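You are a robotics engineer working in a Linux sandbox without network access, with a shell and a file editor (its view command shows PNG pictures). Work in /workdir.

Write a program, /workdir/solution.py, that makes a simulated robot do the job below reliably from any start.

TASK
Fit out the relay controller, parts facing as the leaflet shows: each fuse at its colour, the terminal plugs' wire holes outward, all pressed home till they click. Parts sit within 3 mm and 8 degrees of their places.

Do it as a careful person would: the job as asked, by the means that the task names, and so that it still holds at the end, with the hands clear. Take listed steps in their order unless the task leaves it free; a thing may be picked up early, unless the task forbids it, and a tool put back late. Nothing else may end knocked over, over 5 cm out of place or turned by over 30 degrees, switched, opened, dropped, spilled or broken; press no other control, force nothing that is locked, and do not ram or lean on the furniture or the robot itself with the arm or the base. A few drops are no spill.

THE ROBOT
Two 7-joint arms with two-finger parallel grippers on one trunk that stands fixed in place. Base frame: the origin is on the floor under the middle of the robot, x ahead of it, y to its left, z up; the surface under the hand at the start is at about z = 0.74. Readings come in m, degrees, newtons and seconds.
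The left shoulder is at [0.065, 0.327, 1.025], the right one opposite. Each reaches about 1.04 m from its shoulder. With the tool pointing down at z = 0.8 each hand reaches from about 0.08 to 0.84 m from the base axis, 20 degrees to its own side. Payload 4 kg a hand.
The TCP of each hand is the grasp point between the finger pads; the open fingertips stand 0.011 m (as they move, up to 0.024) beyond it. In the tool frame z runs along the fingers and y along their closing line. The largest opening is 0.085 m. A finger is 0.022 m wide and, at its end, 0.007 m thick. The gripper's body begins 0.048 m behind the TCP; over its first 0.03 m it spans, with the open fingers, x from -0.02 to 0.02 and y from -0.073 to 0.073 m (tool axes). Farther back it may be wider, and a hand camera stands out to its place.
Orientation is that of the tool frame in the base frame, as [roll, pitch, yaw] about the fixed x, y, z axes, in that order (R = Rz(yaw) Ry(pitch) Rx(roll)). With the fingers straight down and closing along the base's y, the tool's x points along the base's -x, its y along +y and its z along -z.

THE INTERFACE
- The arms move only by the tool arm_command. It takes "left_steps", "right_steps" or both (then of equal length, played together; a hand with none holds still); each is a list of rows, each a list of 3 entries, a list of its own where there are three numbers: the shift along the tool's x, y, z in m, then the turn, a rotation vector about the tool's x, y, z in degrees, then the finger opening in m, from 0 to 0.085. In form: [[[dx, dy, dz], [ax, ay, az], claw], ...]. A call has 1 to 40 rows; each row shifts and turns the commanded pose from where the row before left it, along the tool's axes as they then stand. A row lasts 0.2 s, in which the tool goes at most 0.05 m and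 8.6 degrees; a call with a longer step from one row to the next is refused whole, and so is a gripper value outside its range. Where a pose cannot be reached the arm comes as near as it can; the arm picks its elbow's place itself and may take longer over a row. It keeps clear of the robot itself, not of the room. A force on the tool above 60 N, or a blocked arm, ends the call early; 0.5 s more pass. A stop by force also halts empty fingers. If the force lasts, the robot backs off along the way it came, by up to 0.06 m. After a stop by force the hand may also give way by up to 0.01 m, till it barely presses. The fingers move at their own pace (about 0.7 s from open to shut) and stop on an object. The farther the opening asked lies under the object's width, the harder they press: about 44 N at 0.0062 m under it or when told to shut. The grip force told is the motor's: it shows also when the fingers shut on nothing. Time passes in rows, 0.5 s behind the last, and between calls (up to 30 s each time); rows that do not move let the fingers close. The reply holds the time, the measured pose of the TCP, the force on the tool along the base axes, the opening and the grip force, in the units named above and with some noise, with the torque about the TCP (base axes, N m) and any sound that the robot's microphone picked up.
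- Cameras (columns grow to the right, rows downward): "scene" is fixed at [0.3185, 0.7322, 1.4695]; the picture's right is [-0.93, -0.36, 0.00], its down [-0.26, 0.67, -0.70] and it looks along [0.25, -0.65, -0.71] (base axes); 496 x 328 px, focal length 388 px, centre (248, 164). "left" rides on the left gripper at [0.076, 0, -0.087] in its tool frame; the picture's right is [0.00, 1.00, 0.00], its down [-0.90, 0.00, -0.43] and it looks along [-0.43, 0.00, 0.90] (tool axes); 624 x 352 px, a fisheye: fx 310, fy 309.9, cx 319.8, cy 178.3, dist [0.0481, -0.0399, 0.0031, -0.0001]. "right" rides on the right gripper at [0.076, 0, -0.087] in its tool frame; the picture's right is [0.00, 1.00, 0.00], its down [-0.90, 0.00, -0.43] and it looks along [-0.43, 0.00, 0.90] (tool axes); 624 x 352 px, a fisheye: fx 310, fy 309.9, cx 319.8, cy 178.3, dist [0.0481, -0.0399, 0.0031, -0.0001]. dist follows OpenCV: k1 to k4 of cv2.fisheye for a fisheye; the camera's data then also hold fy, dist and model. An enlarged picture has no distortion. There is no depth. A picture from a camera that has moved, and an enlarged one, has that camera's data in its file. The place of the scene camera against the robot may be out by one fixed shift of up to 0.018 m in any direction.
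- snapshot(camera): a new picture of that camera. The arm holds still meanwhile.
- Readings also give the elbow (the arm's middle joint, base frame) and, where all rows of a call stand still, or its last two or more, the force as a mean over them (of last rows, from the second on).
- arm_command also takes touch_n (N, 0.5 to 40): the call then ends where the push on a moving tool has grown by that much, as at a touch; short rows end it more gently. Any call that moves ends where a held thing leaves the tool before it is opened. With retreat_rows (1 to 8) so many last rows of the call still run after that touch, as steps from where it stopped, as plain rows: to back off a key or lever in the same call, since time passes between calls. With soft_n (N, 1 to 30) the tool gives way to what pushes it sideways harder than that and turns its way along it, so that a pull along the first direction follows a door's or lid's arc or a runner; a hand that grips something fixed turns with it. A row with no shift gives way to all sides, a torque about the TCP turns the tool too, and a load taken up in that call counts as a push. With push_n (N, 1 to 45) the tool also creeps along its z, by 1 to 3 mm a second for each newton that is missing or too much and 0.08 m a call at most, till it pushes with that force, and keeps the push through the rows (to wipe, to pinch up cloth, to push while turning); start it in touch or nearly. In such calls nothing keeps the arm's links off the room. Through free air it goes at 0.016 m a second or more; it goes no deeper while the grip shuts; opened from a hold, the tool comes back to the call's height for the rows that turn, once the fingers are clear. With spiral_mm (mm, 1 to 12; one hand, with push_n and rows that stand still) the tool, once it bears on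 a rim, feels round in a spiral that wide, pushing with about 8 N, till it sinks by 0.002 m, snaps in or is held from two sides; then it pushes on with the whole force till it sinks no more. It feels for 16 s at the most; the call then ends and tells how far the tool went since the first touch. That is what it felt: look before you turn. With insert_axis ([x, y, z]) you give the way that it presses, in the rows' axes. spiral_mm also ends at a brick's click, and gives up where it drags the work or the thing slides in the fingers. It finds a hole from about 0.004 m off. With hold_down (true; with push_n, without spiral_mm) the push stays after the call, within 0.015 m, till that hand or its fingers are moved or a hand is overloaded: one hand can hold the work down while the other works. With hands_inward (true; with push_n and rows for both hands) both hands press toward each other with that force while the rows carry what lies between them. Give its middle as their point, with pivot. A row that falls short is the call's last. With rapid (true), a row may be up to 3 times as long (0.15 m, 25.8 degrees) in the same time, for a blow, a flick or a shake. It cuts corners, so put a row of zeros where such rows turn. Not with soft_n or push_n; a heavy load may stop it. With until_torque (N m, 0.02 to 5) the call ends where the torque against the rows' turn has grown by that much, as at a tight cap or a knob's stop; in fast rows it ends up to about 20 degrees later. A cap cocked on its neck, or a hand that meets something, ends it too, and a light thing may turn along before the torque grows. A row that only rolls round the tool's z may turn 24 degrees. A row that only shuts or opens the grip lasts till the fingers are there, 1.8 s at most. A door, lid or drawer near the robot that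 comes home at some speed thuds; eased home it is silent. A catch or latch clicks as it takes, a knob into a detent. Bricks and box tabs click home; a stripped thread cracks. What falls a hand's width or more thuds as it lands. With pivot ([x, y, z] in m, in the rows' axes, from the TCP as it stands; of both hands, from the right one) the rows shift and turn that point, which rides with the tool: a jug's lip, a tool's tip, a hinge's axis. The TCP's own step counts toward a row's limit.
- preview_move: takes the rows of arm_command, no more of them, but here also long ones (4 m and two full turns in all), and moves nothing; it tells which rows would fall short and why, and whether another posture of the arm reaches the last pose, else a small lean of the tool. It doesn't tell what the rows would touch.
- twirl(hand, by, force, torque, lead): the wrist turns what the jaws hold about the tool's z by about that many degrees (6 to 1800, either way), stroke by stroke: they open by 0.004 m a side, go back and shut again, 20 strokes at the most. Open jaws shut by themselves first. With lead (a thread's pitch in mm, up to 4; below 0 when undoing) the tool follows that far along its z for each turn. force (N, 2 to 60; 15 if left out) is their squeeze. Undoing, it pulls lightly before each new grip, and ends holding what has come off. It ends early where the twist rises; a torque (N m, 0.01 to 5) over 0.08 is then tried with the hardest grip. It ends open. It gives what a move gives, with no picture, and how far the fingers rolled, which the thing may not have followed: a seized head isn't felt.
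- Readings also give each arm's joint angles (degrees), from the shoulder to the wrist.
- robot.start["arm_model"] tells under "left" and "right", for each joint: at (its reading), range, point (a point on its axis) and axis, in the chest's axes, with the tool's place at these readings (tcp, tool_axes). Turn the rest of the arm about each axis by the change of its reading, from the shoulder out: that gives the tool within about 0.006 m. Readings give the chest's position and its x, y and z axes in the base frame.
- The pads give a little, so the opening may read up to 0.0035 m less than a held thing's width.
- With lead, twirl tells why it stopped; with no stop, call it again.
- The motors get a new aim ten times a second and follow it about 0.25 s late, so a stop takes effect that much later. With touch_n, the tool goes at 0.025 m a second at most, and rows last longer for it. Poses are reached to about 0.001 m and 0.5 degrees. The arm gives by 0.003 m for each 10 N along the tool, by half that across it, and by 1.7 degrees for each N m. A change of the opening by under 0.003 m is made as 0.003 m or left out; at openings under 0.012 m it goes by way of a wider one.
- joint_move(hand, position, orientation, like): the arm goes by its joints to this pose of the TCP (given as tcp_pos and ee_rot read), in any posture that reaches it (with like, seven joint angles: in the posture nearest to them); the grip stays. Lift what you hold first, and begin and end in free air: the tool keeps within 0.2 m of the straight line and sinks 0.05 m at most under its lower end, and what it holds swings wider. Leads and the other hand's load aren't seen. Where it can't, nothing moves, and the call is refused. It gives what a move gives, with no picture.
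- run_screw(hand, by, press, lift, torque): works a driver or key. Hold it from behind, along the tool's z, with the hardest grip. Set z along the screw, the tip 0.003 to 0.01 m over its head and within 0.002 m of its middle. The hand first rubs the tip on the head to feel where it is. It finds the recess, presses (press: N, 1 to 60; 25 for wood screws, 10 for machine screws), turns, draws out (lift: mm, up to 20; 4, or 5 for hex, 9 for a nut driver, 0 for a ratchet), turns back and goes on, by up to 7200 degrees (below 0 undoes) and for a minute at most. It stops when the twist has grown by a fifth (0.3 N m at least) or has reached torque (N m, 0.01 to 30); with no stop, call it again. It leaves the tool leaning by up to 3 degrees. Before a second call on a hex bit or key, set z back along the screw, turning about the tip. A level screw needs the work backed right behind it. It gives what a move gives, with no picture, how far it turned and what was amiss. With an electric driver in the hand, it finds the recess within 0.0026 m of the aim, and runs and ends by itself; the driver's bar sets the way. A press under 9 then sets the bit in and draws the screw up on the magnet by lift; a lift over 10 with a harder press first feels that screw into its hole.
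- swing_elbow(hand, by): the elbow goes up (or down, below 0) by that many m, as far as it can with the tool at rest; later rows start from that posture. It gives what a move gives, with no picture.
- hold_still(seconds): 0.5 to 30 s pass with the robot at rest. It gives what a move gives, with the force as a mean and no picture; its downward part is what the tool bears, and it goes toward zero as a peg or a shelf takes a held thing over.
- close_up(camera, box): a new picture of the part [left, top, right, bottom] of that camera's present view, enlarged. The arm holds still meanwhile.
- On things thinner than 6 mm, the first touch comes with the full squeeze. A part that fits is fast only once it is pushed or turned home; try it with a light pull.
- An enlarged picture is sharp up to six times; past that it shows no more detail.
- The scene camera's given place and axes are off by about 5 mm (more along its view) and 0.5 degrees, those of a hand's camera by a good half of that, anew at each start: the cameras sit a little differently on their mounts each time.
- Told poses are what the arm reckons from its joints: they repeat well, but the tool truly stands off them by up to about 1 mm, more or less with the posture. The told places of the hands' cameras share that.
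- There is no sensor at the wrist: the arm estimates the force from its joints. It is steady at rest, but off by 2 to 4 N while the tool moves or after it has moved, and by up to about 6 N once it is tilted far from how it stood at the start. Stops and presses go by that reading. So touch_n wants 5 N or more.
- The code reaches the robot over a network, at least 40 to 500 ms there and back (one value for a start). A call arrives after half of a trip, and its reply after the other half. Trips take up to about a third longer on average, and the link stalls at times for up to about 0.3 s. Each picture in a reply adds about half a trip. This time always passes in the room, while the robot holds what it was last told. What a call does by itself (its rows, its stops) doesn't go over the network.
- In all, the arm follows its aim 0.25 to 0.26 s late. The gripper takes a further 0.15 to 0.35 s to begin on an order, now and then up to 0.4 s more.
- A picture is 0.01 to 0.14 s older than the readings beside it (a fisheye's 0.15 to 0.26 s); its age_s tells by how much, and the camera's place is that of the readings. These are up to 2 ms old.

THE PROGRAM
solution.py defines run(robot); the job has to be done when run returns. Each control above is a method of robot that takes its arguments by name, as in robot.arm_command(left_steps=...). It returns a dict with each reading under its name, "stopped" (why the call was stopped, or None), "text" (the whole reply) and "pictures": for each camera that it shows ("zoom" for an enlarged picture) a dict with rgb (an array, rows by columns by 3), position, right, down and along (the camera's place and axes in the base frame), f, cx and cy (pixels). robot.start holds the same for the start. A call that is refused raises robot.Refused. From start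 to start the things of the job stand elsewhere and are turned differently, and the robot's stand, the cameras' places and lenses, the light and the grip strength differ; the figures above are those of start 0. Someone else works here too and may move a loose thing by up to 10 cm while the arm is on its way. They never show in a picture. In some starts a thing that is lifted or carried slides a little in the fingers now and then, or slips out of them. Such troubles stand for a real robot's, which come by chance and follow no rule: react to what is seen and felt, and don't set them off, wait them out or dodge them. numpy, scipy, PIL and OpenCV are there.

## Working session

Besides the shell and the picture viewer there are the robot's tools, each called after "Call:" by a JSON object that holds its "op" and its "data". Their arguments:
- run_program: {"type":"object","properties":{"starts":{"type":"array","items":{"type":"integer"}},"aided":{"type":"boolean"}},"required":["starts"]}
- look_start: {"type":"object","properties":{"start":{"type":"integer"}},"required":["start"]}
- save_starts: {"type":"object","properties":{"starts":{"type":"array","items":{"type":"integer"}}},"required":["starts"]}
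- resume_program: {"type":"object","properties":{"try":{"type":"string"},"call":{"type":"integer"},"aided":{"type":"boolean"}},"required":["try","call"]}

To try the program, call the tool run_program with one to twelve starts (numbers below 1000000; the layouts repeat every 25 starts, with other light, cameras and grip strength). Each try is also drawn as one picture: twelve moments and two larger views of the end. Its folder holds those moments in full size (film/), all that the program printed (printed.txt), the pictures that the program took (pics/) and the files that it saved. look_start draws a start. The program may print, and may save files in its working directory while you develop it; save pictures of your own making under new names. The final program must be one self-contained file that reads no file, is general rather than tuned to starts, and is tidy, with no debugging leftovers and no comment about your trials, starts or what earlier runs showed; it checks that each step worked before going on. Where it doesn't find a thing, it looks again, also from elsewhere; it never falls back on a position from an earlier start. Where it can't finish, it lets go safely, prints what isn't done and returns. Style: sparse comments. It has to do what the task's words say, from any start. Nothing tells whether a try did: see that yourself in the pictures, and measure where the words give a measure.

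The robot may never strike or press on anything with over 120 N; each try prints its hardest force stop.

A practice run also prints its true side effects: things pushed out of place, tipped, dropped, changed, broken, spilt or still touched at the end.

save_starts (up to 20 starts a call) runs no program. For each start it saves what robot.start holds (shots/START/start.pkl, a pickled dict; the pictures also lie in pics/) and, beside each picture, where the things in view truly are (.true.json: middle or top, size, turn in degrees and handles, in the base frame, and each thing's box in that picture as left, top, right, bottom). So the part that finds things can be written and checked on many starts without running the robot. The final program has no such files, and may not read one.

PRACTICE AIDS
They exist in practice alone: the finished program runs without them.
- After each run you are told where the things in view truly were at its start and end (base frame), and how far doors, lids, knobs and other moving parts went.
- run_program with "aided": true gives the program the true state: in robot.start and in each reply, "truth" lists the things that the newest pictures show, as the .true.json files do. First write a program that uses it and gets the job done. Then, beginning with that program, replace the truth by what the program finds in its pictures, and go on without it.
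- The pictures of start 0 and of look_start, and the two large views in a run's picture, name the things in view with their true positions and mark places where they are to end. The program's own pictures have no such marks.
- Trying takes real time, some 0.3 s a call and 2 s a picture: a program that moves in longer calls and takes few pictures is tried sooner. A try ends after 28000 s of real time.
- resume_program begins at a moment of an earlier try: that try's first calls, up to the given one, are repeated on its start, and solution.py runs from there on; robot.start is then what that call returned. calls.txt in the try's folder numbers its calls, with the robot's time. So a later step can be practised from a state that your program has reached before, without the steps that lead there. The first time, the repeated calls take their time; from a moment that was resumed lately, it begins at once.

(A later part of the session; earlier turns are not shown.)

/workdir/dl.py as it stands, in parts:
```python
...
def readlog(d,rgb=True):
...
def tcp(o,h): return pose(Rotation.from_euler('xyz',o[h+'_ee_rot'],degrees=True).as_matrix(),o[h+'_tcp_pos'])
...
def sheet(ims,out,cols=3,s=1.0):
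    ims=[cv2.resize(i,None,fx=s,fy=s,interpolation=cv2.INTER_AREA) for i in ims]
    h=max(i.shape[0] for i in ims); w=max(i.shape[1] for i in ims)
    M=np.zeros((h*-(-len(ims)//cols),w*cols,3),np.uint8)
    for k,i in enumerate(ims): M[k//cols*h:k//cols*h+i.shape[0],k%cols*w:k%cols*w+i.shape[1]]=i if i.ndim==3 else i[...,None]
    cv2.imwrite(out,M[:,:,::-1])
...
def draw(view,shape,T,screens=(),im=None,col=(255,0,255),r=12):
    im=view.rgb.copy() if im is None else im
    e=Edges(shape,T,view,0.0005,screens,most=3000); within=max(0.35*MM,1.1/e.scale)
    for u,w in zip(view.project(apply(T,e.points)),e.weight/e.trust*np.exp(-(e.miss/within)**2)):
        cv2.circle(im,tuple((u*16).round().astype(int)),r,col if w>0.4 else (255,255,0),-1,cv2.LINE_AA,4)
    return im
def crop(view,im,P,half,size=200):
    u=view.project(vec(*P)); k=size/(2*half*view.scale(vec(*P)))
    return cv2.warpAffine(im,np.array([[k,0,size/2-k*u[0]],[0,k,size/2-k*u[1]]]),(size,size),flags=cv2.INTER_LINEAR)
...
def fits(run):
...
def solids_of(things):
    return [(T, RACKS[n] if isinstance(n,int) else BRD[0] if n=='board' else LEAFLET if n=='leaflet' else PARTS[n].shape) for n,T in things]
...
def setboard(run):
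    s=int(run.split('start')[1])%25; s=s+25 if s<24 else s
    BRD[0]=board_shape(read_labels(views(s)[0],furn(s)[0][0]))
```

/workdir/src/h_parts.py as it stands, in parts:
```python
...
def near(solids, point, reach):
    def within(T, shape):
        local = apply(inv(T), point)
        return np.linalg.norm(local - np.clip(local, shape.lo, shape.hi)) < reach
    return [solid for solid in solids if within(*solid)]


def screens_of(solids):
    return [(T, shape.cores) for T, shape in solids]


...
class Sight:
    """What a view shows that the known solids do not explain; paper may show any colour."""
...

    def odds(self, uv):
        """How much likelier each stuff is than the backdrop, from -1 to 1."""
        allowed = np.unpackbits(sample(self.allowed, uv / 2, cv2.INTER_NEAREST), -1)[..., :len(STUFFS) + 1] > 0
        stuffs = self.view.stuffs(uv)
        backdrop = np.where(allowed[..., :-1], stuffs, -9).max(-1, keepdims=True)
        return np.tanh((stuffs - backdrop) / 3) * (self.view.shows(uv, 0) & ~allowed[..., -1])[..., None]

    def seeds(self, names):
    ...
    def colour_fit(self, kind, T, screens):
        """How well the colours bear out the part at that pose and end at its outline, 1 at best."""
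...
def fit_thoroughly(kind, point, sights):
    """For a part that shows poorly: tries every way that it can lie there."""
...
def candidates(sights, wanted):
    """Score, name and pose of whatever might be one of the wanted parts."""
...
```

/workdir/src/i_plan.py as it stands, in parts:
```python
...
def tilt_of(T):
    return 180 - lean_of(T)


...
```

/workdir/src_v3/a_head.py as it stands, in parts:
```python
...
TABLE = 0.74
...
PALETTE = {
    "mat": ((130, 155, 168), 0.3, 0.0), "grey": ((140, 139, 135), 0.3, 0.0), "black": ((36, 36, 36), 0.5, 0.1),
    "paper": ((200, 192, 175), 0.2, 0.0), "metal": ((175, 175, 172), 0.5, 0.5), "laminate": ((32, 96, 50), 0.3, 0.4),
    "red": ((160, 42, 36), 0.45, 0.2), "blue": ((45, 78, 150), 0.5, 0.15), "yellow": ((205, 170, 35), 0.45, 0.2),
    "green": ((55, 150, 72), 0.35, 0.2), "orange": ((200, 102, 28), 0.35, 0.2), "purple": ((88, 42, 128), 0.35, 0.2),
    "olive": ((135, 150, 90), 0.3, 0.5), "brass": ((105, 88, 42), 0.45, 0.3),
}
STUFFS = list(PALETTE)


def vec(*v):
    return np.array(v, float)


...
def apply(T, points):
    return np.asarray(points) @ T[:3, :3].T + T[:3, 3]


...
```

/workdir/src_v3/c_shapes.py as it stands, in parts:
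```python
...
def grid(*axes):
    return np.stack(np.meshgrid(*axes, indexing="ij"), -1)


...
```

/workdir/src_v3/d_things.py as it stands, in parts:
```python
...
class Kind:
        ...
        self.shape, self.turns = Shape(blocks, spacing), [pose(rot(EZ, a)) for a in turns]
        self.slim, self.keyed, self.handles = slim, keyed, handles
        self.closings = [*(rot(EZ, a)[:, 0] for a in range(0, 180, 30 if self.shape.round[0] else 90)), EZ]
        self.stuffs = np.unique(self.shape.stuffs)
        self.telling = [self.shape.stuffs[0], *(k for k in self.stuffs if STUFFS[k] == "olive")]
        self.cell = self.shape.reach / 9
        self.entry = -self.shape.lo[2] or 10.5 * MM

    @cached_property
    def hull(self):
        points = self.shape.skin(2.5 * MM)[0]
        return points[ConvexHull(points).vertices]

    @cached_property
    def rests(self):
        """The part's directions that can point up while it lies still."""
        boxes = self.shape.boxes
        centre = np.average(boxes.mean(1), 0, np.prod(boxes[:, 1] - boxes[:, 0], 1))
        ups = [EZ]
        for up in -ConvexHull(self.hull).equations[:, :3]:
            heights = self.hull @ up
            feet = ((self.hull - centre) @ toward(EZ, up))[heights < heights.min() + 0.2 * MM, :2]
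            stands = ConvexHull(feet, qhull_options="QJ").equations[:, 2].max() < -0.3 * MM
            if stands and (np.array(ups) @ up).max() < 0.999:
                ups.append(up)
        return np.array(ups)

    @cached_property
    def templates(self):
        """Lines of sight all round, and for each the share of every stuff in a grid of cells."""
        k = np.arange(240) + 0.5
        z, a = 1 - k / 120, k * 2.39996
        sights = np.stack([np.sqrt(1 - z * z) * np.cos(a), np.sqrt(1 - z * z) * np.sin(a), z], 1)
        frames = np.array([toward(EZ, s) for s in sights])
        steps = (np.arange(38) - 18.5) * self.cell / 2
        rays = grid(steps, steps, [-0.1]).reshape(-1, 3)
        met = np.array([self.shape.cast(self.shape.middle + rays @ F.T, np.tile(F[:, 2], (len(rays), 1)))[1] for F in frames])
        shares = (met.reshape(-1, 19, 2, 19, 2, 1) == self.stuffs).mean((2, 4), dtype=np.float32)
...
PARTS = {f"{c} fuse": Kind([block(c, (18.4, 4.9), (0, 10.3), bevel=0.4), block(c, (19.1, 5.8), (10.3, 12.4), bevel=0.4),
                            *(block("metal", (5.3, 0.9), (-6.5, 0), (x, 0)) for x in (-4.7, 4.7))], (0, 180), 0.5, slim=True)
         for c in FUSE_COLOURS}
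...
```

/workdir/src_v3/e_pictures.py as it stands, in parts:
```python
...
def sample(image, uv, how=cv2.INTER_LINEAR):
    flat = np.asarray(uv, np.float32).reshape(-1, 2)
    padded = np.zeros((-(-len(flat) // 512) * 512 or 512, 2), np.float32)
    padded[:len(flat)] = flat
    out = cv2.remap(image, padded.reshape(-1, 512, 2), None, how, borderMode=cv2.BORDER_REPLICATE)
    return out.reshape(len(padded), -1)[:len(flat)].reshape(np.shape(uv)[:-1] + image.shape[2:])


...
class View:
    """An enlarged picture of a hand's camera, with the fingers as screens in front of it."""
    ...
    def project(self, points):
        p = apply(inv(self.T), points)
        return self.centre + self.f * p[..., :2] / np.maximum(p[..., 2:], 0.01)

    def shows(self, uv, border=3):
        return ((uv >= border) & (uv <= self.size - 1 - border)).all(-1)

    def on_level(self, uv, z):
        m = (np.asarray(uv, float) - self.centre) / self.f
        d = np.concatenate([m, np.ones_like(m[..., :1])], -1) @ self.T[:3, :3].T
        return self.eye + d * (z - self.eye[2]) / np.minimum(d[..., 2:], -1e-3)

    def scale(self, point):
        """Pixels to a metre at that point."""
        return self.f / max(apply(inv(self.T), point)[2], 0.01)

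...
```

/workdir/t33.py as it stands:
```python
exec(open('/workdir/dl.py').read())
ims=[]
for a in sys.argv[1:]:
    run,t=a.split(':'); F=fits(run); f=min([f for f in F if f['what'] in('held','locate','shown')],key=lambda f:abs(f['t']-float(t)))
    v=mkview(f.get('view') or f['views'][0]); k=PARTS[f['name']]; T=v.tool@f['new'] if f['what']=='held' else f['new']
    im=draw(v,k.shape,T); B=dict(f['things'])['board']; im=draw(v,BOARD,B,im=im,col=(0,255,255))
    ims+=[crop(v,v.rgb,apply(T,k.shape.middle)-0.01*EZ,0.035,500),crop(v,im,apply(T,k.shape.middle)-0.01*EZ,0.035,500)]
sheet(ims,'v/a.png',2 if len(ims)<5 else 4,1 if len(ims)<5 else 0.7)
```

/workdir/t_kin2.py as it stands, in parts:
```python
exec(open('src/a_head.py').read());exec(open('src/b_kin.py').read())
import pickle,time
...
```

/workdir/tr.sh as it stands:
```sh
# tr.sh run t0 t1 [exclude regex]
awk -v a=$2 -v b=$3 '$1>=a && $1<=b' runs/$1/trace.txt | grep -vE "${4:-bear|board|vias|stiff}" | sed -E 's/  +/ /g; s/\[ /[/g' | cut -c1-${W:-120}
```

```bash
cd /workdir && cp -r src src_v4 && python - <<'E'
p='src/h_parts.py'; s=open(p).read()
s=s.replace('''    def odds(self, uv):
        """How much likelier each stuff is than the backdrop, from -1 to 1."""
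        allowed = np.unpackbits(sample(self.allowed, uv / 2, cv2.INTER_NEAREST), -1)[..., :len(STUFFS) + 1] > 0
        stuffs = self.view.stuffs(uv)
        backdrop = np.where(allowed[..., :-1], stuffs, -9).max(-1, keepdims=True)
        return np.tanh((stuffs - backdrop) / 3) * (self.view.shows(uv, 0) & ~allowed[..., -1])[..., None]
''','''    @cached_property
    def greening(self):
        """The logarithm of how much more green a spot has than the laminate about it; white glare cancels out of this."""
        height, width = self.masks.shape[1:]
        pixels = grid(np.arange(height), np.arange(width))[..., ::-1] * 2
        light = (sample(self.view.rgb, pixels) * self.view.gain / 255) ** 2.2
        excess = np.clip(40 * np.log(np.maximum(light @ vec(-0.5, 1, -0.5), 0.003)) + 240, 0, 255)
        bare = (self.masks[LAMINATE] > self.masks[GREEN]) & (light[..., 1] > 1.25 * light[..., ::2].max(-1))
        abstaining = pixels.sum(-1) // 2 % 2 * 255
        reach = min(int(0.01 * self.view.scale(self.view.on_level(self.view.size / 2, TABLE))), 100)
        usual = cv2.medianBlur(np.where(bare, excess, abstaining).astype(np.uint8), 2 * reach + 1)
        return ((excess - usual) / 40 * bare).astype(np.float32)

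    def odds(self, uv):
        """How much likelier each stuff is than the backdrop, from -1 to 1."""
        allowed = np.unpackbits(sample(self.allowed, uv / 2, cv2.INTER_NEAREST), -1)[..., :len(STUFFS) + 1] > 0
        stuffs = self.view.stuffs(uv)
        odds = stuffs - np.where(allowed[..., :-1], stuffs, -9).max(-1, keepdims=True)
        if allowed[..., LAMINATE].any():
            odds[..., GREEN] = np.maximum(odds[..., GREEN], (sample(self.greening, uv / 2) - 0.35) * 12)
        return np.tanh(odds / 3) * (self.view.shows(uv, 0) & ~allowed[..., -1])[..., None]
''')
open(p,'w').write(s)
p='src/a_head.py'; s=open(p).read()
s=s.replace("STUFFS = list(PALETTE)\n","STUFFS = list(PALETTE)\nLAMINATE, GREEN = map(STUFFS.index, (\"laminate\", \"green\"))\n")
open(p,'w').write(s)
E
cat > t53.py <<'E'
exec(open('/workdir/dl.py').read())
trace=lambda *a:None
ims=[]
for run,name,c,t0,t1 in (('047_start153','plug',vec(0.538,-0.048,0.764),830,960),('047_start173','green fuse',vec(0.54,-0.113,0.762),946,1140)):
    setboard(run); L=readlog('runs/'+run,False); F=fits(run); k=PARTS[name]
    f=[f for f in F if f['t']<t0+30][-1]; S=solids_of(f['things'])
    ref={}
    for g in F:
        if g['what']=='locate':
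            r=g['views'][0]; h='left' if any(np.allclose(tcp(o,'left')[:3,3],r['args'][2][:3,3]) for n,kw,o in L if isinstance(o,dict) and 'left_tcp_pos' in o and abs(o['time']-g['t'])<12) else 'right'
            ref[h]=r['args'][:2]
    n=0
    for nm,kw,o in L:
        if not isinstance(o,dict): continue
        if 'left_tcp_pos' in o: last=o
        if nm=='close_up' and t0<last['time']<t1:
            h=kw['camera']; p=o['pictures']['zoom']; p['rgb']=cv2.imread(p['file'])[:,:,::-1].copy()
            v=View(p,*ref.get(h,(np.zeros(3),np.ones(3))),tcp(last,h),last[h+'_gripper_width'])
            if v.shows(v.project(c),10) and n<9:
                n+=1; s=Sight(v,S); t=time.time(); s.greening; t=time.time()-t
                C=list(candidates([s],[name])); sc,T=fit_thoroughly(k,c,[s]); scr=screens_of(near(s.solids,c,0.06))
                print(run[-3:],last['time'],h,f'{t:.2f}s','cands',[(round(a,2),int(np.linalg.norm(apply(P,k.shape.middle)-c)*1000)) for a,_,P in C],'thor',round(sc,2),np.round((apply(T,k.shape.middle)-c)*1000),round(tilt_of(T)),'col',round(s.colour_fit(k,T,scr),2))
                uv=grid(np.arange(v.size[1]),np.arange(v.size[0]))[...,::-1].astype(float); od=s.odds(uv)[...,GREEN]
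                ims+=[crop(v,draw(v,k.shape,T,scr,r=8),c,0.035,200),crop(v,np.dstack([(od*127+128).astype(np.uint8)]*3),c,0.035,200)]
sheet(ims,'v/a.png',8)
E
time python t53.py
```

```text
153 830.6 right 0.01s cands [(np.float64(0.49), 55), (np.float64(0.48), 3)] thor 0.72 [-1.  0.  4.] 153 col 0.16
153 844.6 right 0.01s cands [(np.float64(0.68), 1)] thor 0.63 [0. 0. 0.] 176 col 0.15
153 844.6 right 0.01s cands [(np.float64(0.71), 2)] thor 0.64 [ 1. -0. -0.] 176 col 0.16
153 856.6 right 0.01s cands [(np.float64(0.19), 23), (np.float64(0.52), 3)] thor 0.76 [-2.  0.  0.] 173 col 0.06
153 871.2 right 0.01s cands [(np.float64(0.74), 0)] thor 0.74 [ 1.  0. -0.] 180 col 0.16
153 874.5 right 0.01s cands [(np.float64(0.45), 2)] thor 0.66 [ 1. -0. -0.] 180 col 0.08
153 877.6 right 0.01s cands [(np.float64(0.71), 0)] thor 0.71 [ 0. -0. -0.] 177 col 0.18
153 877.6 right 0.01s cands [(np.float64(0.69), 0), (np.float64(0.35), 34)] thor 0.69 [ 0. -0. -0.] 177 col 0.16
153 880.8 right 0.01s cands [(np.float64(0.45), 11)] thor 0.68 [ 1. -0. -0.] 180 col 0.07
173 952.4 right 0.01s cands [(np.float64(0.91), 0)] thor 0.97 [-0. -1.  1.] 73 col 0.45
173 956.7 right 0.01s cands [(np.float64(0.81), 2)] thor 0.87 [ 2. -2.  1.] 83 col 0.39
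173 960.7 right 0.01s cands [(np.float64(0.62), 2)] thor 0.86 [1. 2. 2.] 148 col 0.21
173 960.7 right 0.01s cands [(np.float64(0.82), 3)] thor 0.97 [ 0. -2.  4.] 119 col 0.3
173 1044.5 right 0.01s cands [(np.float64(0.93), 1)] thor 0.95 [-0. -1.  1.] 65 col 0.61
173 1074.8 right 0.01s cands [(np.float64(0.44), 1)] thor 0.75 [-2.  4.  3.] 119 col 0.25
173 1079.3 right 0.01s cands [(np.float64(0.18), 8)] thor 0.25 [-1.  0.  0.] 88 col -0.22
173 1134.3 left 0.01s cands [(np.float64(0.79), 3)] thor 0.65 [ 1. -5.  4.] 153 col 0.21
173 1139.0 left 0.01s cands [(np.float64(0.79), 7)] thor 0.75 [1. 2. 2.] 44 col 0.33
real	0m59.250s
user	1m3.677s
sys	0m0.424s
```

View /workdir/v/a.png

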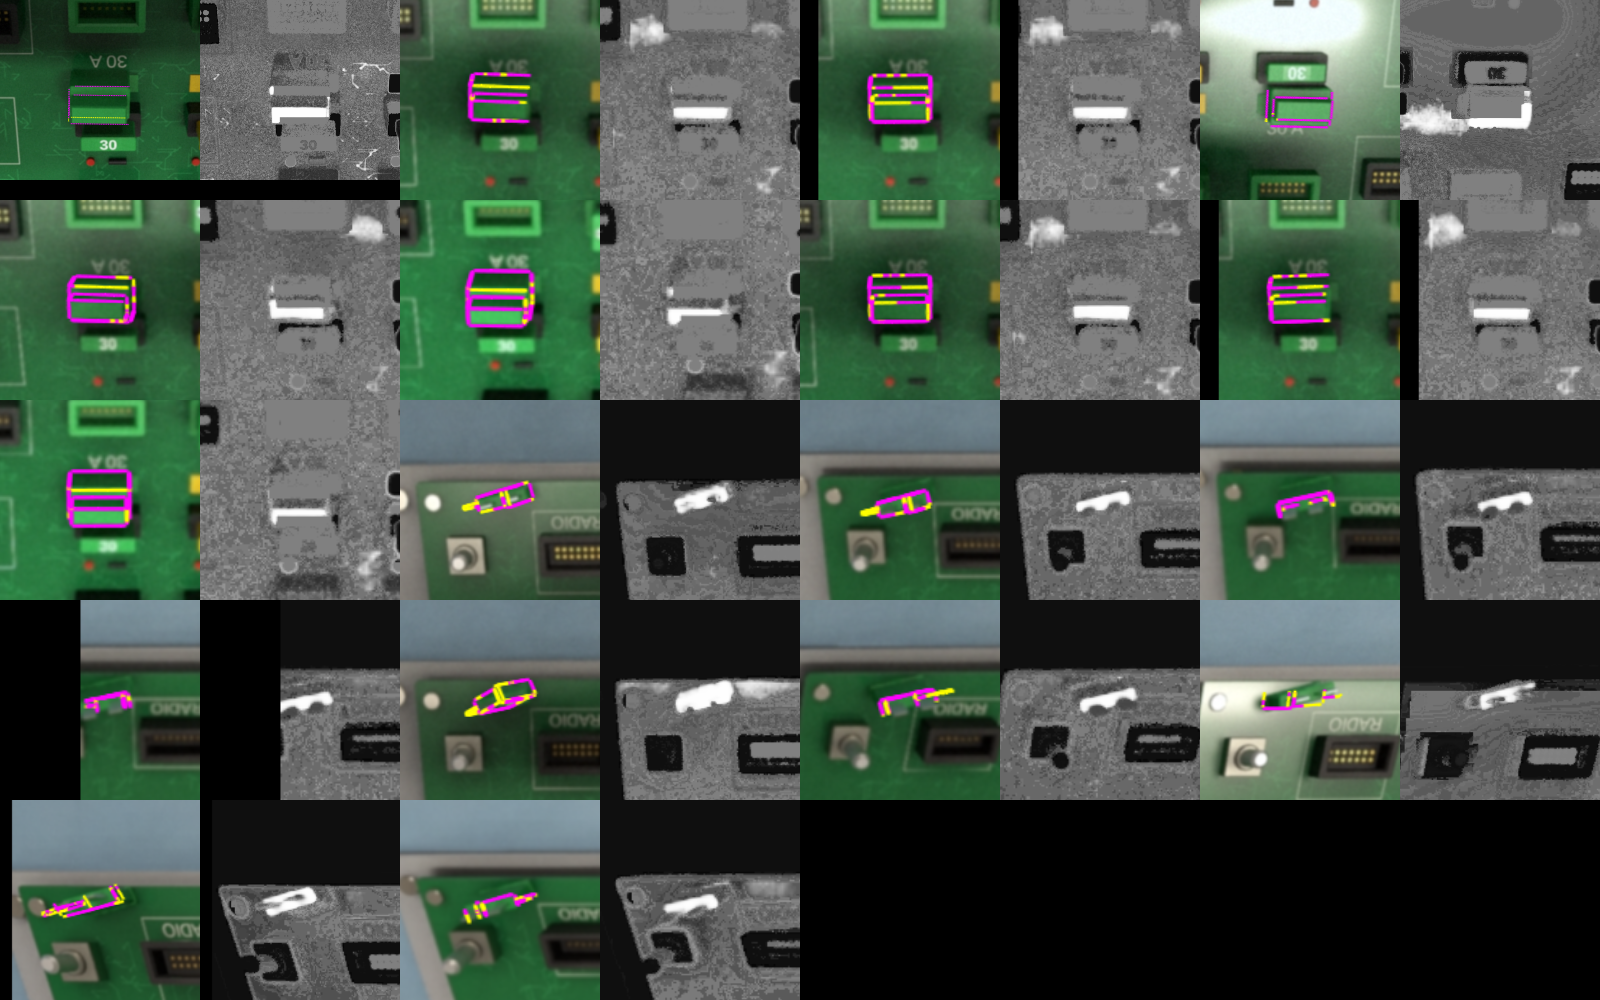

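```bash
cd /workdir && sed -n 1,145p src/c_shapes.py
```

```text
# ---------------------------------------------------------------- shapes

def block(stuff, size, z, at=(0, 0), bevel=0.0):
    """A box, or with one number for its size an upright cylinder, in mm; without thickness it is a mark."""
    half = np.broadcast_to(size, 2) / 2
    return stuff, MM * np.array([[*(at - half), z[0]], [*(at + half), z[-1]]]), np.isscalar(size), bevel * MM


def slabs(origins, directions, boxes):
    """Where each ray enters and leaves each box, axis by axis."""
    slope = 1 / np.where(np.abs(directions) < 1e-9, 1e-9, directions)[:, None]
    origins = np.broadcast_to(origins, directions.shape)[:, None]
    a, b = (boxes[:, 0] - origins) * slope, (boxes[:, 1] - origins) * slope
    return np.minimum(a, b), np.maximum(a, b)


def hidden(points, eye, screens):
    """Which points lie behind the screens, each a pose with its boxes."""
    out = np.zeros(len(points), bool)
    for T, boxes in screens:
        local = apply(inv(T), points)
        enter, leave = slabs(local, apply(inv(T), eye) - local, boxes)
        out |= (np.maximum(enter.max(2), 0) < np.minimum(leave.min(2), 1)).any(1)
    return out


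def corners(boxes):
    pick = np.array([[i, j, k] for i in (0, 1) for j in (0, 1) for k in (0, 1)])
    return boxes[:, pick, np.arange(3)]


def spaced(lo, hi, step):
    return np.linspace(lo, hi, 1 + int(np.ceil((hi - lo) / step - 1e-6)))


def grid(*axes):
    return np.stack(np.meshgrid(*axes, indexing="ij"), -1)


def box_skin(box, step):
    """Points all over a box, with their normals."""
    points, normals = [], []
    for k in range(3):
        for side in (0, 1):
            face = grid(*(box[side, i:i + 1] if i == k else spaced(*box[:, i], step) for i in range(3))).reshape(-1, 3)
            points.append(face)
            normals.append(np.tile(np.eye(3)[k] * (2 * side - 1), (len(face), 1)))
    return np.vstack(points), np.vstack(normals)


class Shape:
    """Blocks, with points along their edges; pockets are where parts stand in it, in mm."""

    def __init__(self, blocks, spacing=1.0, pockets=()):
        self.pockets = MM * np.array(pockets)
        stuffs, self.boxes, self.round, bevels = (np.array(c) for c in zip(*blocks))
        self.stuffs = np.array([STUFFS.index(s) for s in stuffs])
        self.solid = (self.boxes[:, 1] > self.boxes[:, 0]).all(1)
        self.lo, self.hi = self.boxes[:, 0].min(0), self.boxes[:, 1].max(0)
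        self.middle, self.reach = (self.lo + self.hi) / 2, np.linalg.norm(self.hi - self.lo) / 2
        sizes = self.boxes[:, 1] - self.boxes[:, 0]
        trim = np.minimum(0.1 * MM + 0.45 * bevels[:, None], sizes / 3) + 0.15 * sizes * np.outer(self.round, EX + EY)
        self.cores = (self.boxes + np.stack([trim, -trim], 1))[self.solid]
        lines = []
        for box, is_round, bevel in zip(self.boxes, self.round, bevels):
            lines += (self.cylinder_lines if is_round else self.box_lines)(box.mean(0), (box[1] - box[0]) / 2, bevel)
        start, end, n1, n2, bevel, flank = (np.array(c) for c in zip(*lines))
        lengths = np.linalg.norm(end - start, axis=1)
        counts = np.maximum(1, lengths / (spacing * MM)).astype(int)
        line = np.repeat(np.arange(len(counts)), counts)
        share = np.concatenate([(np.arange(n) + 0.75) / (n + 0.5) for n in counts])[:, None]
        points, directions = start[line] + share * (end - start)[line], ((end - start) / lengths[:, None])[line]
        self.edges = points, directions, n1[line], n2[line], bevel[line], flank[line]
        self.skins = {}

    def box_lines(self, centre, half, bevel):
        lines, half = [], half - bevel
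        face = (half == 0) * np.sign(centre - self.boxes[0].mean(0))
        for k in np.flatnonzero(half):
            d, a, b = np.roll(np.eye(3), -k, 0)
            for n1, n2 in ((a, b), (-a, -b)) + (() if face.any() else ((a, -b), (-a, b))):
                mid = centre + half * (n1 + n2)
                lines.append((mid - half * d, mid + half * d, *((face, face) if face.any() else (n1, n2)), bevel, 0))
        return lines

    def cylinder_lines(self, centre, half, bevel):
        lines = [(centre - half * EZ, centre + half * EZ, EX, EX, half[0], s) for s in (1, -1) if half[2]]
        for a in np.linspace(0, 2 * np.pi, int(np.clip(half[0] * 5000, 8, 48)), endpoint=False):
            out = vec(np.cos(a), np.sin(a), 0)
            for up in (EZ, -EZ) if half[2] else (EZ * np.sign(centre - self.boxes[0].mean(0)),):
                mid, along = centre + (half - bevel) * (out + up), np.cross(EZ, out) * 0.2 * MM
                lines.append((mid - along, mid + along, out if half[2] else up, up, bevel, 0))
        return lines

    def outline(self, eye):
        """The edge points that face the eye, their directions, and which are mere creases."""
        p, d, n1, n2, bevel, flank = self.edges
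        sight = unit(eye - p)
        c1, c2 = (sight * n1).sum(1), (sight * n2).sum(1)
        across = unit(np.cross(d, sight))
        across *= np.where(flank != 0, flank, np.sign((across * (n1 + n2)).sum(1)))[:, None]
        crease = (np.minimum(c1, c2) > 0) & (flank == 0)
        p = p + bevel[:, None] * np.where(crease[:, None], (n1 + n2) * 0.7071, across)
        facing = (flank != 0) | np.where(crease, np.minimum(c1, c2) > 0.12, np.maximum(c1, c2) > 0.02)
        i = np.flatnonzero(facing & (np.abs((d * sight).sum(1)) < 0.97))
        i = i[~hidden(p[i], eye, [(np.eye(4), self.cores)])]
        return p[i], d[i], crease[i] & (n1 != n2).any(1)[i]

    def cast(self, origins, directions):
        """How far each ray goes and which stuff it meets; -1 for none."""
        boxes = self.boxes + np.outer(~self.solid, (-2e-5, 2e-5))[:, :, None]
        enter, leave = slabs(origins, directions, boxes)
        for i in np.flatnonzero(self.round):
            o, d = (origins - boxes[i].mean(0))[..., :2], directions[:, :2]
            a, b = (d * d).sum(1) + 1e-12, (o * d).sum(1)
            root = b * b - a * ((o * o).sum(-1) - (np.ptp(boxes[i, :, 0]) / 2) ** 2)
            half = np.where(root > 0, np.sqrt(np.abs(root)), -1.0)
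            enter[:, i, :2], leave[:, i, :2] = ((-b - half) / a)[:, None], ((half - b) / a)[:, None]
        way = np.where(enter.max(2) < leave.min(2), enter.max(2), np.inf)
        return way.min(1), np.where(np.isfinite(way.min(1)), self.stuffs[way.argmin(1)], -1)

    def skin(self, step):
        """Points all over the outside, their normals and their stuffs."""
        if step not in self.skins:
            pieces = []
            for i in np.flatnonzero(self.solid):
                box = self.boxes[i]
                p, n = box_skin(box, step)
                if self.round[i]:
                    out = (p - box.mean(0)) * (EX + EY)
                    p = p - out + unit(out) * np.abs(out).max(1, keepdims=True)
                    n = np.where(n[:, 2:] == 0, unit(out), n)
                outside = self.depth(p + n * 1e-4, self.cores - vec(1, -1)[:, None] * 1e-4) <= 0
                pieces.append((p[outside], n[outside], np.full(outside.sum(), self.stuffs[i])))
            self.skins[step] = [np.concatenate(c) for c in zip(*pieces)]
        return self.skins[step]

    def depth(self, points, boxes=None, sole=0.0):
        """How deep the points lie in a block, counted from its sides or top; below 0 outside."""
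        boxes = self.boxes[self.solid] if boxes is None else boxes
        over = points[:, None] - boxes[:, 0]
        over[..., 2] = np.where(over[..., 2] > -sole, np.inf, over[..., 2])
        return np.minimum(over, boxes[:, 1] - points[:, None]).min(2).max(1)
```

```bash
cd /workdir && cat src/i_plan.py; cat x10.py | cut -c1-200
```

```text
# ---------------------------------------------------------------- planning grips and moves

OFFSETS, DEPTHS = np.arange(-15, 15.1, 1.5) * MM, np.arange(-16, 20.1, 0.5) * MM
SLACKS = (3.2 * MM, 1.2 * MM)
EXTRA_MOVE = 3.0
Way = namedtuple("Way", "R middle width loose lopsided rough awkward weak")
Shove = namedtuple("Shove", "cost arm grip shift end")


def opening_for(width, slack):
    return width + 2 * slack + 3 * MM


def room(R, origin, offsets, width, slack, cloud):
    """How far past the origin the fingertips may go, for each offset along the tool's x; with no width they are shut."""
    half = width and opening_for(width, slack) / 2 / MM
    # From and to in x, from and to in |y|, and how far behind the fingertips: pads, bars, knuckles, links, body, camera.
    pieces = MM * np.array([(-11, 11, width / 2 / MM, half + 7.5, 0), (-7.5, 7.5, half, half + 13, 6), (-20, 20, 0, half + 20, 36),
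                            (-22, 22, 0, 75, 45), (-49, 49, 0, 49, 105), (26, 112, 0, 26, 91)])
    x, y, z = ((cloud - origin) @ R).T
    y, limit = np.abs(y), np.full(len(offsets), np.inf)
    for x0, x1, y0, y1, behind in pieces:
        low = origin[2] + np.minimum(R[2, 0] * (offsets + x0), R[2, 0] * (offsets + x1)) - abs(R[2, 1]) * y1
        limit = np.minimum(limit, (low - TABLE) / -R[2, 2] + behind)
        i = np.flatnonzero((y > y0 - slack) & (y < y1 + slack) & (z + behind < 0.03) & (np.abs(x - (x0 + x1) / 2) < (x1 - x0) / 2 + 0.02))
        if len(i):
            within = np.abs(x[i, None] - offsets - (x0 + x1) / 2) < (x1 - x0) / 2 + (slack if behind else 0.7 * slack)
            limit = np.minimum(limit, np.where(within, z[i, None], np.inf).min(0) + behind - 0.5 * MM)
    return limit


def cloud_about(point, solids, fine=0.04):
    """Points on the solids that a gripper at that point might meet, denser near by."""
    pieces = [np.zeros((0, 3))]
    for T, shape in near(solids, point, 0.4):
        for step, reach in ((8 * MM, 0.4), (2 * MM, fine)):
            if near([(T, shape)], point, reach):
                p, normals, _ = shape.skin(step if shape is not LEAFLET else 8 * MM)
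                p = apply(T, p[normals @ T[2, :3] > -0.5])
                off = np.linalg.norm((p - point)[:, :2], axis=1)
                pieces.append(p[(off < reach) & (p[:, 2] - TABLE > (off - 0.16) / 4)])
    return np.vstack(pieces)


def pinch(kind, R, handle, give):
    """Closing on that part of the skin: middle, width, and for each offset and depth how loose and how lopsided the hold is."""
    # The rounded fingertips ride up over thin blades unless they reach well past them.
    bite = 3 if kind.slim and abs(R[2, 1]) > 0.72 else 0.2
    points, normals, _ = kind.shape.skin(MM)
    x, y, z = ((points - kind.shape.middle) @ R / MM).T
    lo, hi = y[handle].min(), y[handle].max()
    across = np.clip((10.8 - np.abs(x - OFFSETS[:, None] / MM)) / 2, 0, 1)
    patches, shallowest = [], -np.inf
    for side in (handle & (y < lo + give) & (normals @ R[:, 1] < -0.3), handle & (y > hi - give) & (normals @ R[:, 1] > 0.3)):
        along = np.clip((DEPTHS / MM - z[side, None] - bite) / 2.5, 0, 1)
        shallowest = max(shallowest, z[side].min(initial=99) + 2.7)
        n, mx, mz, square = ((across * m)[:, side] @ along + 1e-6 for m in (1, x, z, x * x + z * z))
        patches.append((n, mx / n, mz / n, np.sqrt(np.maximum(square / n - (mx / n) ** 2 - (mz / n) ** 2, 1e-3))))
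    n, px, pz, radius = np.array(patches).transpose(1, 0, 2, 3)
    loose = 10 / n.min(0) + 2 / radius.min(0) + np.hypot(px[0] - px[1], pz[0] - pz[1]) / 3 + np.hypot(px.mean(0), pz.mean(0)) / 25
    in_way = ((y < lo - 0.6) | (y > hi + 0.6)) & (np.abs(x - OFFSETS[:, None] / MM) < 12.5)
    deepest = np.minimum(np.where(in_way, z, np.inf).min(1) - 1.5, z.min() + 35)
    loose[(loose > 6) | (DEPTHS / MM < shallowest) | (DEPTHS / MM > deepest[:, None])] = np.inf
    middle = kind.shape.middle + R[:, 1] * (lo + hi) / 2 * MM
    centre = middle / MM + px.mean(0)[..., None] * R[:, 0] + pz.mean(0)[..., None] * R[:, 2]
    return middle, (hi - lo) * MM, loose, np.linalg.norm(centre[..., :2], axis=-1) / radius.min(0) / 2


@cache
def grips(kind):
    """The ways to grip a part; those across its corners or on its blades are rough and only serve to lift it aside."""
    points = kind.shape.skin(MM)[0]
    handles = [np.ones(len(points), bool), *(kind.shape.depth(points, kind.shape.boxes[[i]]) > -1e-5 for i in kind.handles)]
    choices = []
    for axis in kind.closings:
        first = -EX if axis[2] else -EZ
        choices += [(axis, rot(axis, lean) @ first, handle, 1.5 * bool(k) + 6 * kind.slim * axis[2])
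                    for k, handle in enumerate(handles) for lean in range(0, 360, 10) if not k or not axis[2] and lean < 10]
        yaws = np.arange(0, 180, 5 if kind.slim and abs(axis[1]) > 0.9 else 22.5)
        for yaw, z in product(yaws[yaws % 90 > 0], (axis, -axis)):
            y, leans = rot(axis, yaw) @ first, (0, -35, 35) if yaw % 7.5 == 0 else (0,)
            choices += [(y, rot(y, lean) @ z, handles[0], 8 + abs(lean) / 2) for lean in leans]
    ways = []
    for y, z, handle, penalty in choices:
        R = np.stack([np.cross(y, z), y, z], 1)
        rough, by_ends = penalty > 2, abs(y[0]) > 0.9
        middle, width, loose, lopsided = pinch(kind, R, handle, 3.5 if rough else 0.65)
        weak = kind.slim and by_ends
        lopsided += np.inf if rough or kind.keyed and not by_ends else 1.5 * weak
        loose, lopsided = (loose + penalty).astype(np.float32), lopsided.astype(np.float32)
        way = Way(R, middle, width, loose, lopsided, rough, penalty > 20, weak)
        ways += [way, way._replace(R=R * vec(-1, -1, 1), loose=loose[::-1], lopsided=lopsided[::-1])]
    return ways


def lean_of(R):
    return np.degrees(np.arccos(np.clip(-R[2, 2], -1, 1)))


def tilt_of(T):
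    return 180 - lean_of(T)


class Stance:
    """A part at rest in some place, or in its seat, and what each grip costs there."""

    def __init__(self, kind, T, cloud, seat=False):
        self.kind, self.T, self.cloud, self.seat = kind, T, cloud, seat
        self.costs, self.reaches = {}, {}

    def cost(self, way):
        """For each offset and depth; None if that way is out."""
        if way not in self.costs:
            R, middle, width, loose, lopsided, *_ = grips(self.kind)[way]
            R, cost = self.T[:3, :3] @ R, None
            if lean_of(R) < (52 if self.seat else 72) and abs(R[2, 1]) < (0.1 if self.seat else 0.6):
                spare = [room(R, apply(self.T, middle), OFFSETS, width, s, self.cloud)[:, None] - DEPTHS for s in SLACKS]
                wide, tight = (np.where(s > 0, 0.5 * np.exp(-np.abs(s) / (1.2 * MM)), np.inf) for s in spare)
                cost = np.minimum(wide, tight + (0.3 if self.seat else 0.8)) + (lean_of(R) / (35 if self.seat else 60)) ** 2
                cost = (cost + (loose + lopsided if self.seat else loose / 2)).astype(np.float32)
            self.costs[way] = cost if cost is not None and np.isfinite(cost).any() else None
        return self.costs[way]

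    def strain(self, arm, way):
        if (arm, way) not in self.reaches:
            R, middle = grips(self.kind)[way][:2]
            self.reaches[arm, way] = arm.strain(self.T @ pose(R, middle - 0.022 * R[:, 2]))
        return self.reaches[arm, way]


class Move:
    """One hand takes a part from one stance to another; grip is the tool's pose in the part's frame."""

    def __init__(self, cost, arm, way, source, goal):
        self.cost, self.arm, self.way, self.source, self.goal = cost, arm, way, source, goal
        R, middle, self.width, *_, self.rough, self.awkward, self.weak = grips(source.kind)[way]
        costs = source.cost(way) + goal.cost(way)
        i, k = np.unravel_index(costs.argmin(), costs.shape)
        self.tips = pose(R, middle + R @ vec(OFFSETS[i], 0, DEPTHS[k]))
        self.grip = self.tips @ pose(p=-fingertip(self.width) * EZ)
        self.shallow = apply(inv(self.tips), source.kind.hull)[:, 2].min() > -4 * MM


def best_move(source, goals, arms, surcharge, bound=np.inf):
    """The cheapest move to one of the goals, each a stance with the cost of what must follow; None if there is none."""
    ways = [way for way in range(len(grips(source.kind))) if source.cost(way) is not None]
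    ways = [way for way in ways if any(np.isfinite(source.strain(arm, way)) for arm in arms)]
    options = [((source.cost(way) + goal.cost(way)).min() + rest, way, goal)
               for goal, rest in goals if rest < bound for way in ways if goal.cost(way) is not None]
    best = None
    for cost, way, goal in sorted(options, key=lambda option: option[0]):
        if cost >= bound:
            break
        for arm in arms:
            total = cost + source.strain(arm, way) + surcharge(arm, source.T[:3, :3] @ grips(source.kind)[way].R)
            if total < bound and (total := total + goal.strain(arm, way)) < bound:
                bound, best = total, (arm, way, source, goal)
    return best and Move(bound, *best)


def free_spots(solids, wish, count):
    """Bare places on the table within reach of both hands, near the wished one."""
    spots = grid(np.arange(0.34, 0.53, 0.02), np.arange(-0.3, 0.27, 0.02), [TABLE]).reshape(-1, 3)
    taken = np.vstack([apply(T, shape.skin(8 * MM)[0])[:, :2] for T, shape in solids])
    clear = KDTree(taken).query(spots[:, :2])[0]
    cost = np.where(clear > 0.045, np.linalg.norm(spots - wish, axis=1) - 6 * np.minimum(clear, 0.08), np.inf)
    chosen = []
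    while len(chosen) < count and np.isfinite(cost.min()):
        chosen.append(spots[cost.argmin()])
        cost[np.linalg.norm(spots - chosen[-1], axis=1) < 0.12] = np.inf
    return chosen


def table_stances(kind, ups, spots, solids):
    stances = []
    for spot in spots:
        cloud = cloud_about(spot, solids)
        for R in (rot(EZ, yaw) @ toward(up, EZ) for up in ups for yaw in range(0, 360, 30)):
            low = vec(*(R @ kind.shape.middle)[:2], (kind.hull @ R[2]).min())
            stances.append(Stance(kind, pose(R, spot - low), cloud))
    return stances


def plan(kind, T, home, solids, arms, surcharge):
    """The first move on the cheapest way home, if need be by way of other rests on the table; with no home, just aside."""
    source = Stance(kind, T, cloud_about(apply(T, kind.shape.middle), solids))
    seats = []
    if home is not None:
        cloud = cloud_about(home[:3, 3], solids)
        seats = [(Stance(kind, home @ S, cloud, True), 0) for S in kind.turns[::len(kind.turns) // 12 + 1]]
    best = best_move(source, seats, arms, surcharge)
    if best and best.cost < EXTRA_MOVE + 3 + 1.5 * best.weak:
        return best
    spots = free_spots(solids, vec(0.42, (T[1, 3] + (T if home is None else home)[1, 3]) / 2, TABLE), 2)
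    standing = [(s, EXTRA_MOVE + 2.5) for s in table_stances(kind, [] if kind.slim else [EZ], spots, solids)]
    best = best_move(source, standing, arms, surcharge, best.cost if best else np.inf) or best
    if best and best.cost < 2 * EXTRA_MOVE + 7:
        return best
    ups = []
    for up in sorted(kind.rests[1:], key=lambda up: -up @ T[2, :3]):
        if up[2] > T[2, 2] - 0.3 and not any(apply(S, up) @ other > 0.99 for other in ups for S in kind.turns):
            ups.append(up)
    lying = []
    for stance in table_stances(kind, ups, spots, solids):
        if best_move(source, [(stance, 0)], arms, surcharge):
            onward = best_move(stance, seats + standing, arms, lambda *_: 0)
            lying.append((stance, EXTRA_MOVE + (onward.cost if onward else 30 - 10 * stance.T[2, 2])))
    return best_move(source, lying, arms, surcharge, best.cost if best else np.inf) or best


def stroke(kind, T, R, start, way, solids, cloud):
    """The shut fingertips go on while they and the part have room; gives their travel, its pose and how deep it jams."""
    step, jams = 1.5 * MM * way, []
    for count in range(120):
        at = start + count * step
        if count % 2 == 0 and room(R, at, np.zeros(1), 0, SLACKS[1], cloud)[0] < 0:
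            return
        middle, points = apply(T, kind.shape.middle), apply(T, kind.shape.skin(1.5 * MM)[0])
        met = (np.abs((points - at) @ R[:, :2]) < (11 * MM, 6.5 * MM)).all(1) & (points[:, 2] > at[2])
        if met.any():
            if points[met, 2].max() < at[2] + 2.5 * MM:
                return
            levers = (points[met] - middle) * (EX + EY)
            ahead = levers @ R[:, 1] * np.sign(way @ R[:, 1])
            lever = min(levers[ahead < ahead.min() + 0.4 * MM], key=lambda lever: abs(np.cross(lever, way)[2]))
            spin = np.cross(lever, step) / (lever @ lever + (1.5 * kind.shape.reach) ** 2)
            T = pose(rot(EZ, np.degrees(spin[2])), middle + step - np.cross(spin, lever)) @ shifted(T, -middle)
        if count % 4 == 0:
            jams.append(max(sunk(points[points[:, 2] > at[2]], solids).max(), 0))
            if jams[-1] > jams[0] + 2.5 * MM:
                return
            yield at - start, T, max(jams) - jams[0]


def ease(kind, T, solids, arms):
    """How readily a part lying so can be taken from above, 7.5 at best."""
    stance, skin = Stance(kind, T, cloud_about(apply(T, kind.shape.middle), solids)), apply(T, kind.hull)
    holds = [hold for way, hold in enumerate(grips(kind)) if T[2, :3] @ hold.R[:, 2] < -0.95 and stance.cost(way) is not None
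             and any(np.isfinite(stance.strain(arm, way)) for arm in arms)]
    walls = stance.cloud[stance.cloud[:, 2] > skin[:, 2].min() + 2 * MM, :2]
    elbow_room = KDTree(skin[:, :2]).query(walls)[0].min(initial=0.012) / 0.012
    return 0.6 * min(len(holds), 6) + 1.2 * min(sum(not hold.rough for hold in holds), 2) + 1.5 * elbow_room


def best_shove(kind, T, solids, arms, surcharge):
    """A stroke of the shut fingertips that shoves a part to where grips fit; None if there is no room for one."""
    middle, skin = apply(T, kind.shape.middle), apply(T, kind.shape.skin(1.5 * MM)[0])
    origin = vec(*middle[:2], max(skin[:, 2].min() + 1.2 * MM, skin[:, 2].max() - 6 * MM))
    cloud, strokes = cloud_about(middle, solids, 0.2), []
    for R, slant in product((downward(yaw) for yaw in range(0, 360, 15)), (0, -15, 15)):
        efforts = {arm: arm.strain(pose(R, middle + 0.022 * EZ)) + surcharge(arm, R) for arm in arms}
        arm, way = min(efforts, key=efforts.get), rot(EZ, slant) @ R[:, 1]
        for way in (way, -way) if np.isfinite(efforts[arm]) else ():
            behind = origin - (9 * MM - ((skin - middle) @ R[:, 1] * np.sign(way @ R[:, 1])).min()) * way
            offsets = OFFSETS[np.all([room(R, behind + far * way, OFFSETS, 0, SLACKS[1], cloud) > 0 for far in (0, 0.012)], 0)]
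            for offset in {offsets[np.abs(offsets - wish * MM).argmin()] for wish in (0, -4.5, 4.5) if len(offsets)}:
                start = behind + offset * R[:, 0]
                grip, course = inv(T) @ pose(R, start + fingertip(0) * EZ), stroke(kind, T, R, start, way, solids, cloud)
                strokes.append((efforts[arm] + 0.4 * max(abs(offset) / MM - 3, 0), arm, grip, islice(course, 2, None)))
    strokes, best, eases, rounds = sorted(strokes, key=lambda s: s[0]), Shove(np.inf, *[None] * 4), {}, 9
    while strokes and rounds and best.cost > -4:
        rounds -= best.cost < 0
        for effort, arm, grip, course in list(strokes):
            if (reached := next(course, None)) is None or effort / 2 + 2 * reached[2] / MM - 5.5 > best.cost - 0.2:
                strokes = [s for s in strokes if s[3] is not course]
                continue
            shift, end, jam = reached
            outcome = tuple(np.rint(np.r_[(end - T)[:2, 3] / (3 * MM), rotvec(end[:3, :3] @ T[:3, :3].T)[2] * 6]))
            if outcome not in eases:
                eases[outcome] = ease(kind, end, solids, arms) + min(gap(end, T)[0] / 0.03, 1)
            if (cost := effort / 2 + 2 * jam / MM + 3 - eases[outcome]) < best.cost - 0.2:
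                best = Shove(cost, arm, grip, shift, end)
    return best if best.arm else None


def resumed(robot, s):
    global JOB
    import pickle
    robot.start = pickle.load(open(f'/workdir/shots/{s}/start.pkl', 'rb'))
    job = JOB = Job(robot); job.link('hold_still', seconds=0.5)
    for arm in job.arms: arm.aim = arm.pose; arm.claw = 0
    return job
def run(robot):
    job=resumed(robot,4); rng=np.random.default_rng(6)
    views=job.sweep([('left',0.1,((0.5,0),(0.62,0))),('right',-0.1,((0.62,0),(0.5,0)))]); job.find_furniture(views)
    job.missing=lambda: [] if job.loose else ['yellow fuse']; job.update(views)
    for n in range(24):
        try:
            if not job.loose: job.search([job.board.middle],0)
            part=job.loose[0]; part.misses+=1
            trace("AT",apply(inv(job.board.T),part.middle)/MM,heading((inv(job.board.T)@part.T)[:3,0])%180,tilt_of(part.T))
            move=job.approach(part,None) or job.approach(part,None)
            if isinstance(move,Shove):
                job.shove(part,move); job.arm.rise(); continue
            job.pick(part,move); arm=job.arm; T=arm.pose
            arm.slide(shifted(T,0.1*level(-T[:3,3])),T); trace("CARRIED",arm.opening/MM,arm.squeeze)
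            c=apply(job.board.T,vec(rng.uniform(-.09,.02),rng.choice([.009,-.031]),0.016))
            now=T@arm.held; a=(heading(job.board.T[:3,1])+rng.uniform(-20,20)-heading(now[:3,0])+90)%180-90
            P=pose(rot(EZ,a),c)@shifted(now,-apply(now,part.shape.middle)); T=P@inv(arm.held)
            arm.go(shifted(T,0.07*EZ),[T]); arm.feel(T,8,0.01)
            arm.grip(0.03); job.loose.remove(part); arm.rise()
            job.search([c],0)
        except Exception as e:
            trace("EXC",repr(e)); job.arm.rise()
    job.withdraw()
```

```bash
cd /workdir && W=135 bash tr.sh 047_start153 755 818 'xxx' | cut -c1-130; python t33.py 047_start153:787.5 047_start153:790.9 047_start153:812.6 047_start153:830.6 2>&1 | tail -3
```

```text
 755.5 plug -> seat right [0.54 0.22 0.75] tilt 90 lean 60>30 w 21 cost 11.5 
 755.5 vias 1
 765.0 locate 1.28 1.4 0.89 
 765.0 stripes 0.03 0.93
 768.3 locate 1.36 0.25 0.48 
 768.3 stripes 0.03 0.9
 775.7 gripped 20.7 of 21.1 [-0.23 0.05 0.4 ] [-2.5 -1.9 2.5] 33.8
 778.6 vias 1
 787.5 (stiff fit 0.6 0.17 0.0 )
 787.5 held 1.23 [1.11 -0.07 2.88] 0.01 
 787.5 board 0.57 [0.31 1.46 0.03] 752.55 -90.22
 790.9 (stiff fit 1.2 0.08 0.01 )
 790.9 held 1.35 [-1.16 -0.01 1.66] 4.14 
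 790.9 board 0.55 [-0.04 0.02 0.04] 752.59 -90.22
 796.0 bear 5 [-0.4 -0.4 0. ] [1.4 2.4 6.9]
 797.2 bear 12 [-0.4 -0.5 0. ] [2.1 3.5 12.7]
 797.2 peck 12 [0.25 0.24 -0.5 ] 0.0
 801.5 bear 5 [0. -0.1 -0.3] [2.9 2.6 5.2]
 802.6 bear 12 [0. -0.1 -0.6] [4.5 3.1 11. ]
 802.6 peck 12 [-1.35 0.74 -4.3 ] 0.6
 803.8 bear 16 [0.2 -0.2 -1. ] [5.9 3.7 14.3]
 803.8 peck 16 [-1.55 0.83 -4.7 ] 1.0
 805.0 bear 20 [0.6 -0.2 -1.4] [5.9 3.5 18.5]
 805.0 peck 20 [-1.95 0.83 -5.1 ] 1.4
 805.9 bear 20 [0.6 -0.2 -1.5] [6.2 3.5 18.3]
 807.1 bear 25 [0.8 -0.3 -1.9] [8. 5.3 22.3]
 808.2 bear 30 [1.7 -0.3 -8. ] [13.2 7.5 16.1]
 809.8 bear 36 [1.8 -0.3 -8.8] [12.5 6. 29.6]
 811.4 PUSHED 0 7.9
 812.6 (stiff fit 0.6 0.4 0.02 )
 812.6 held 0.8 [1.32 0.09 2.11] 7.3 
 812.6 started -5.69 7.56
 817.7 plug press right lean 0 w 21 cost 2.2
```

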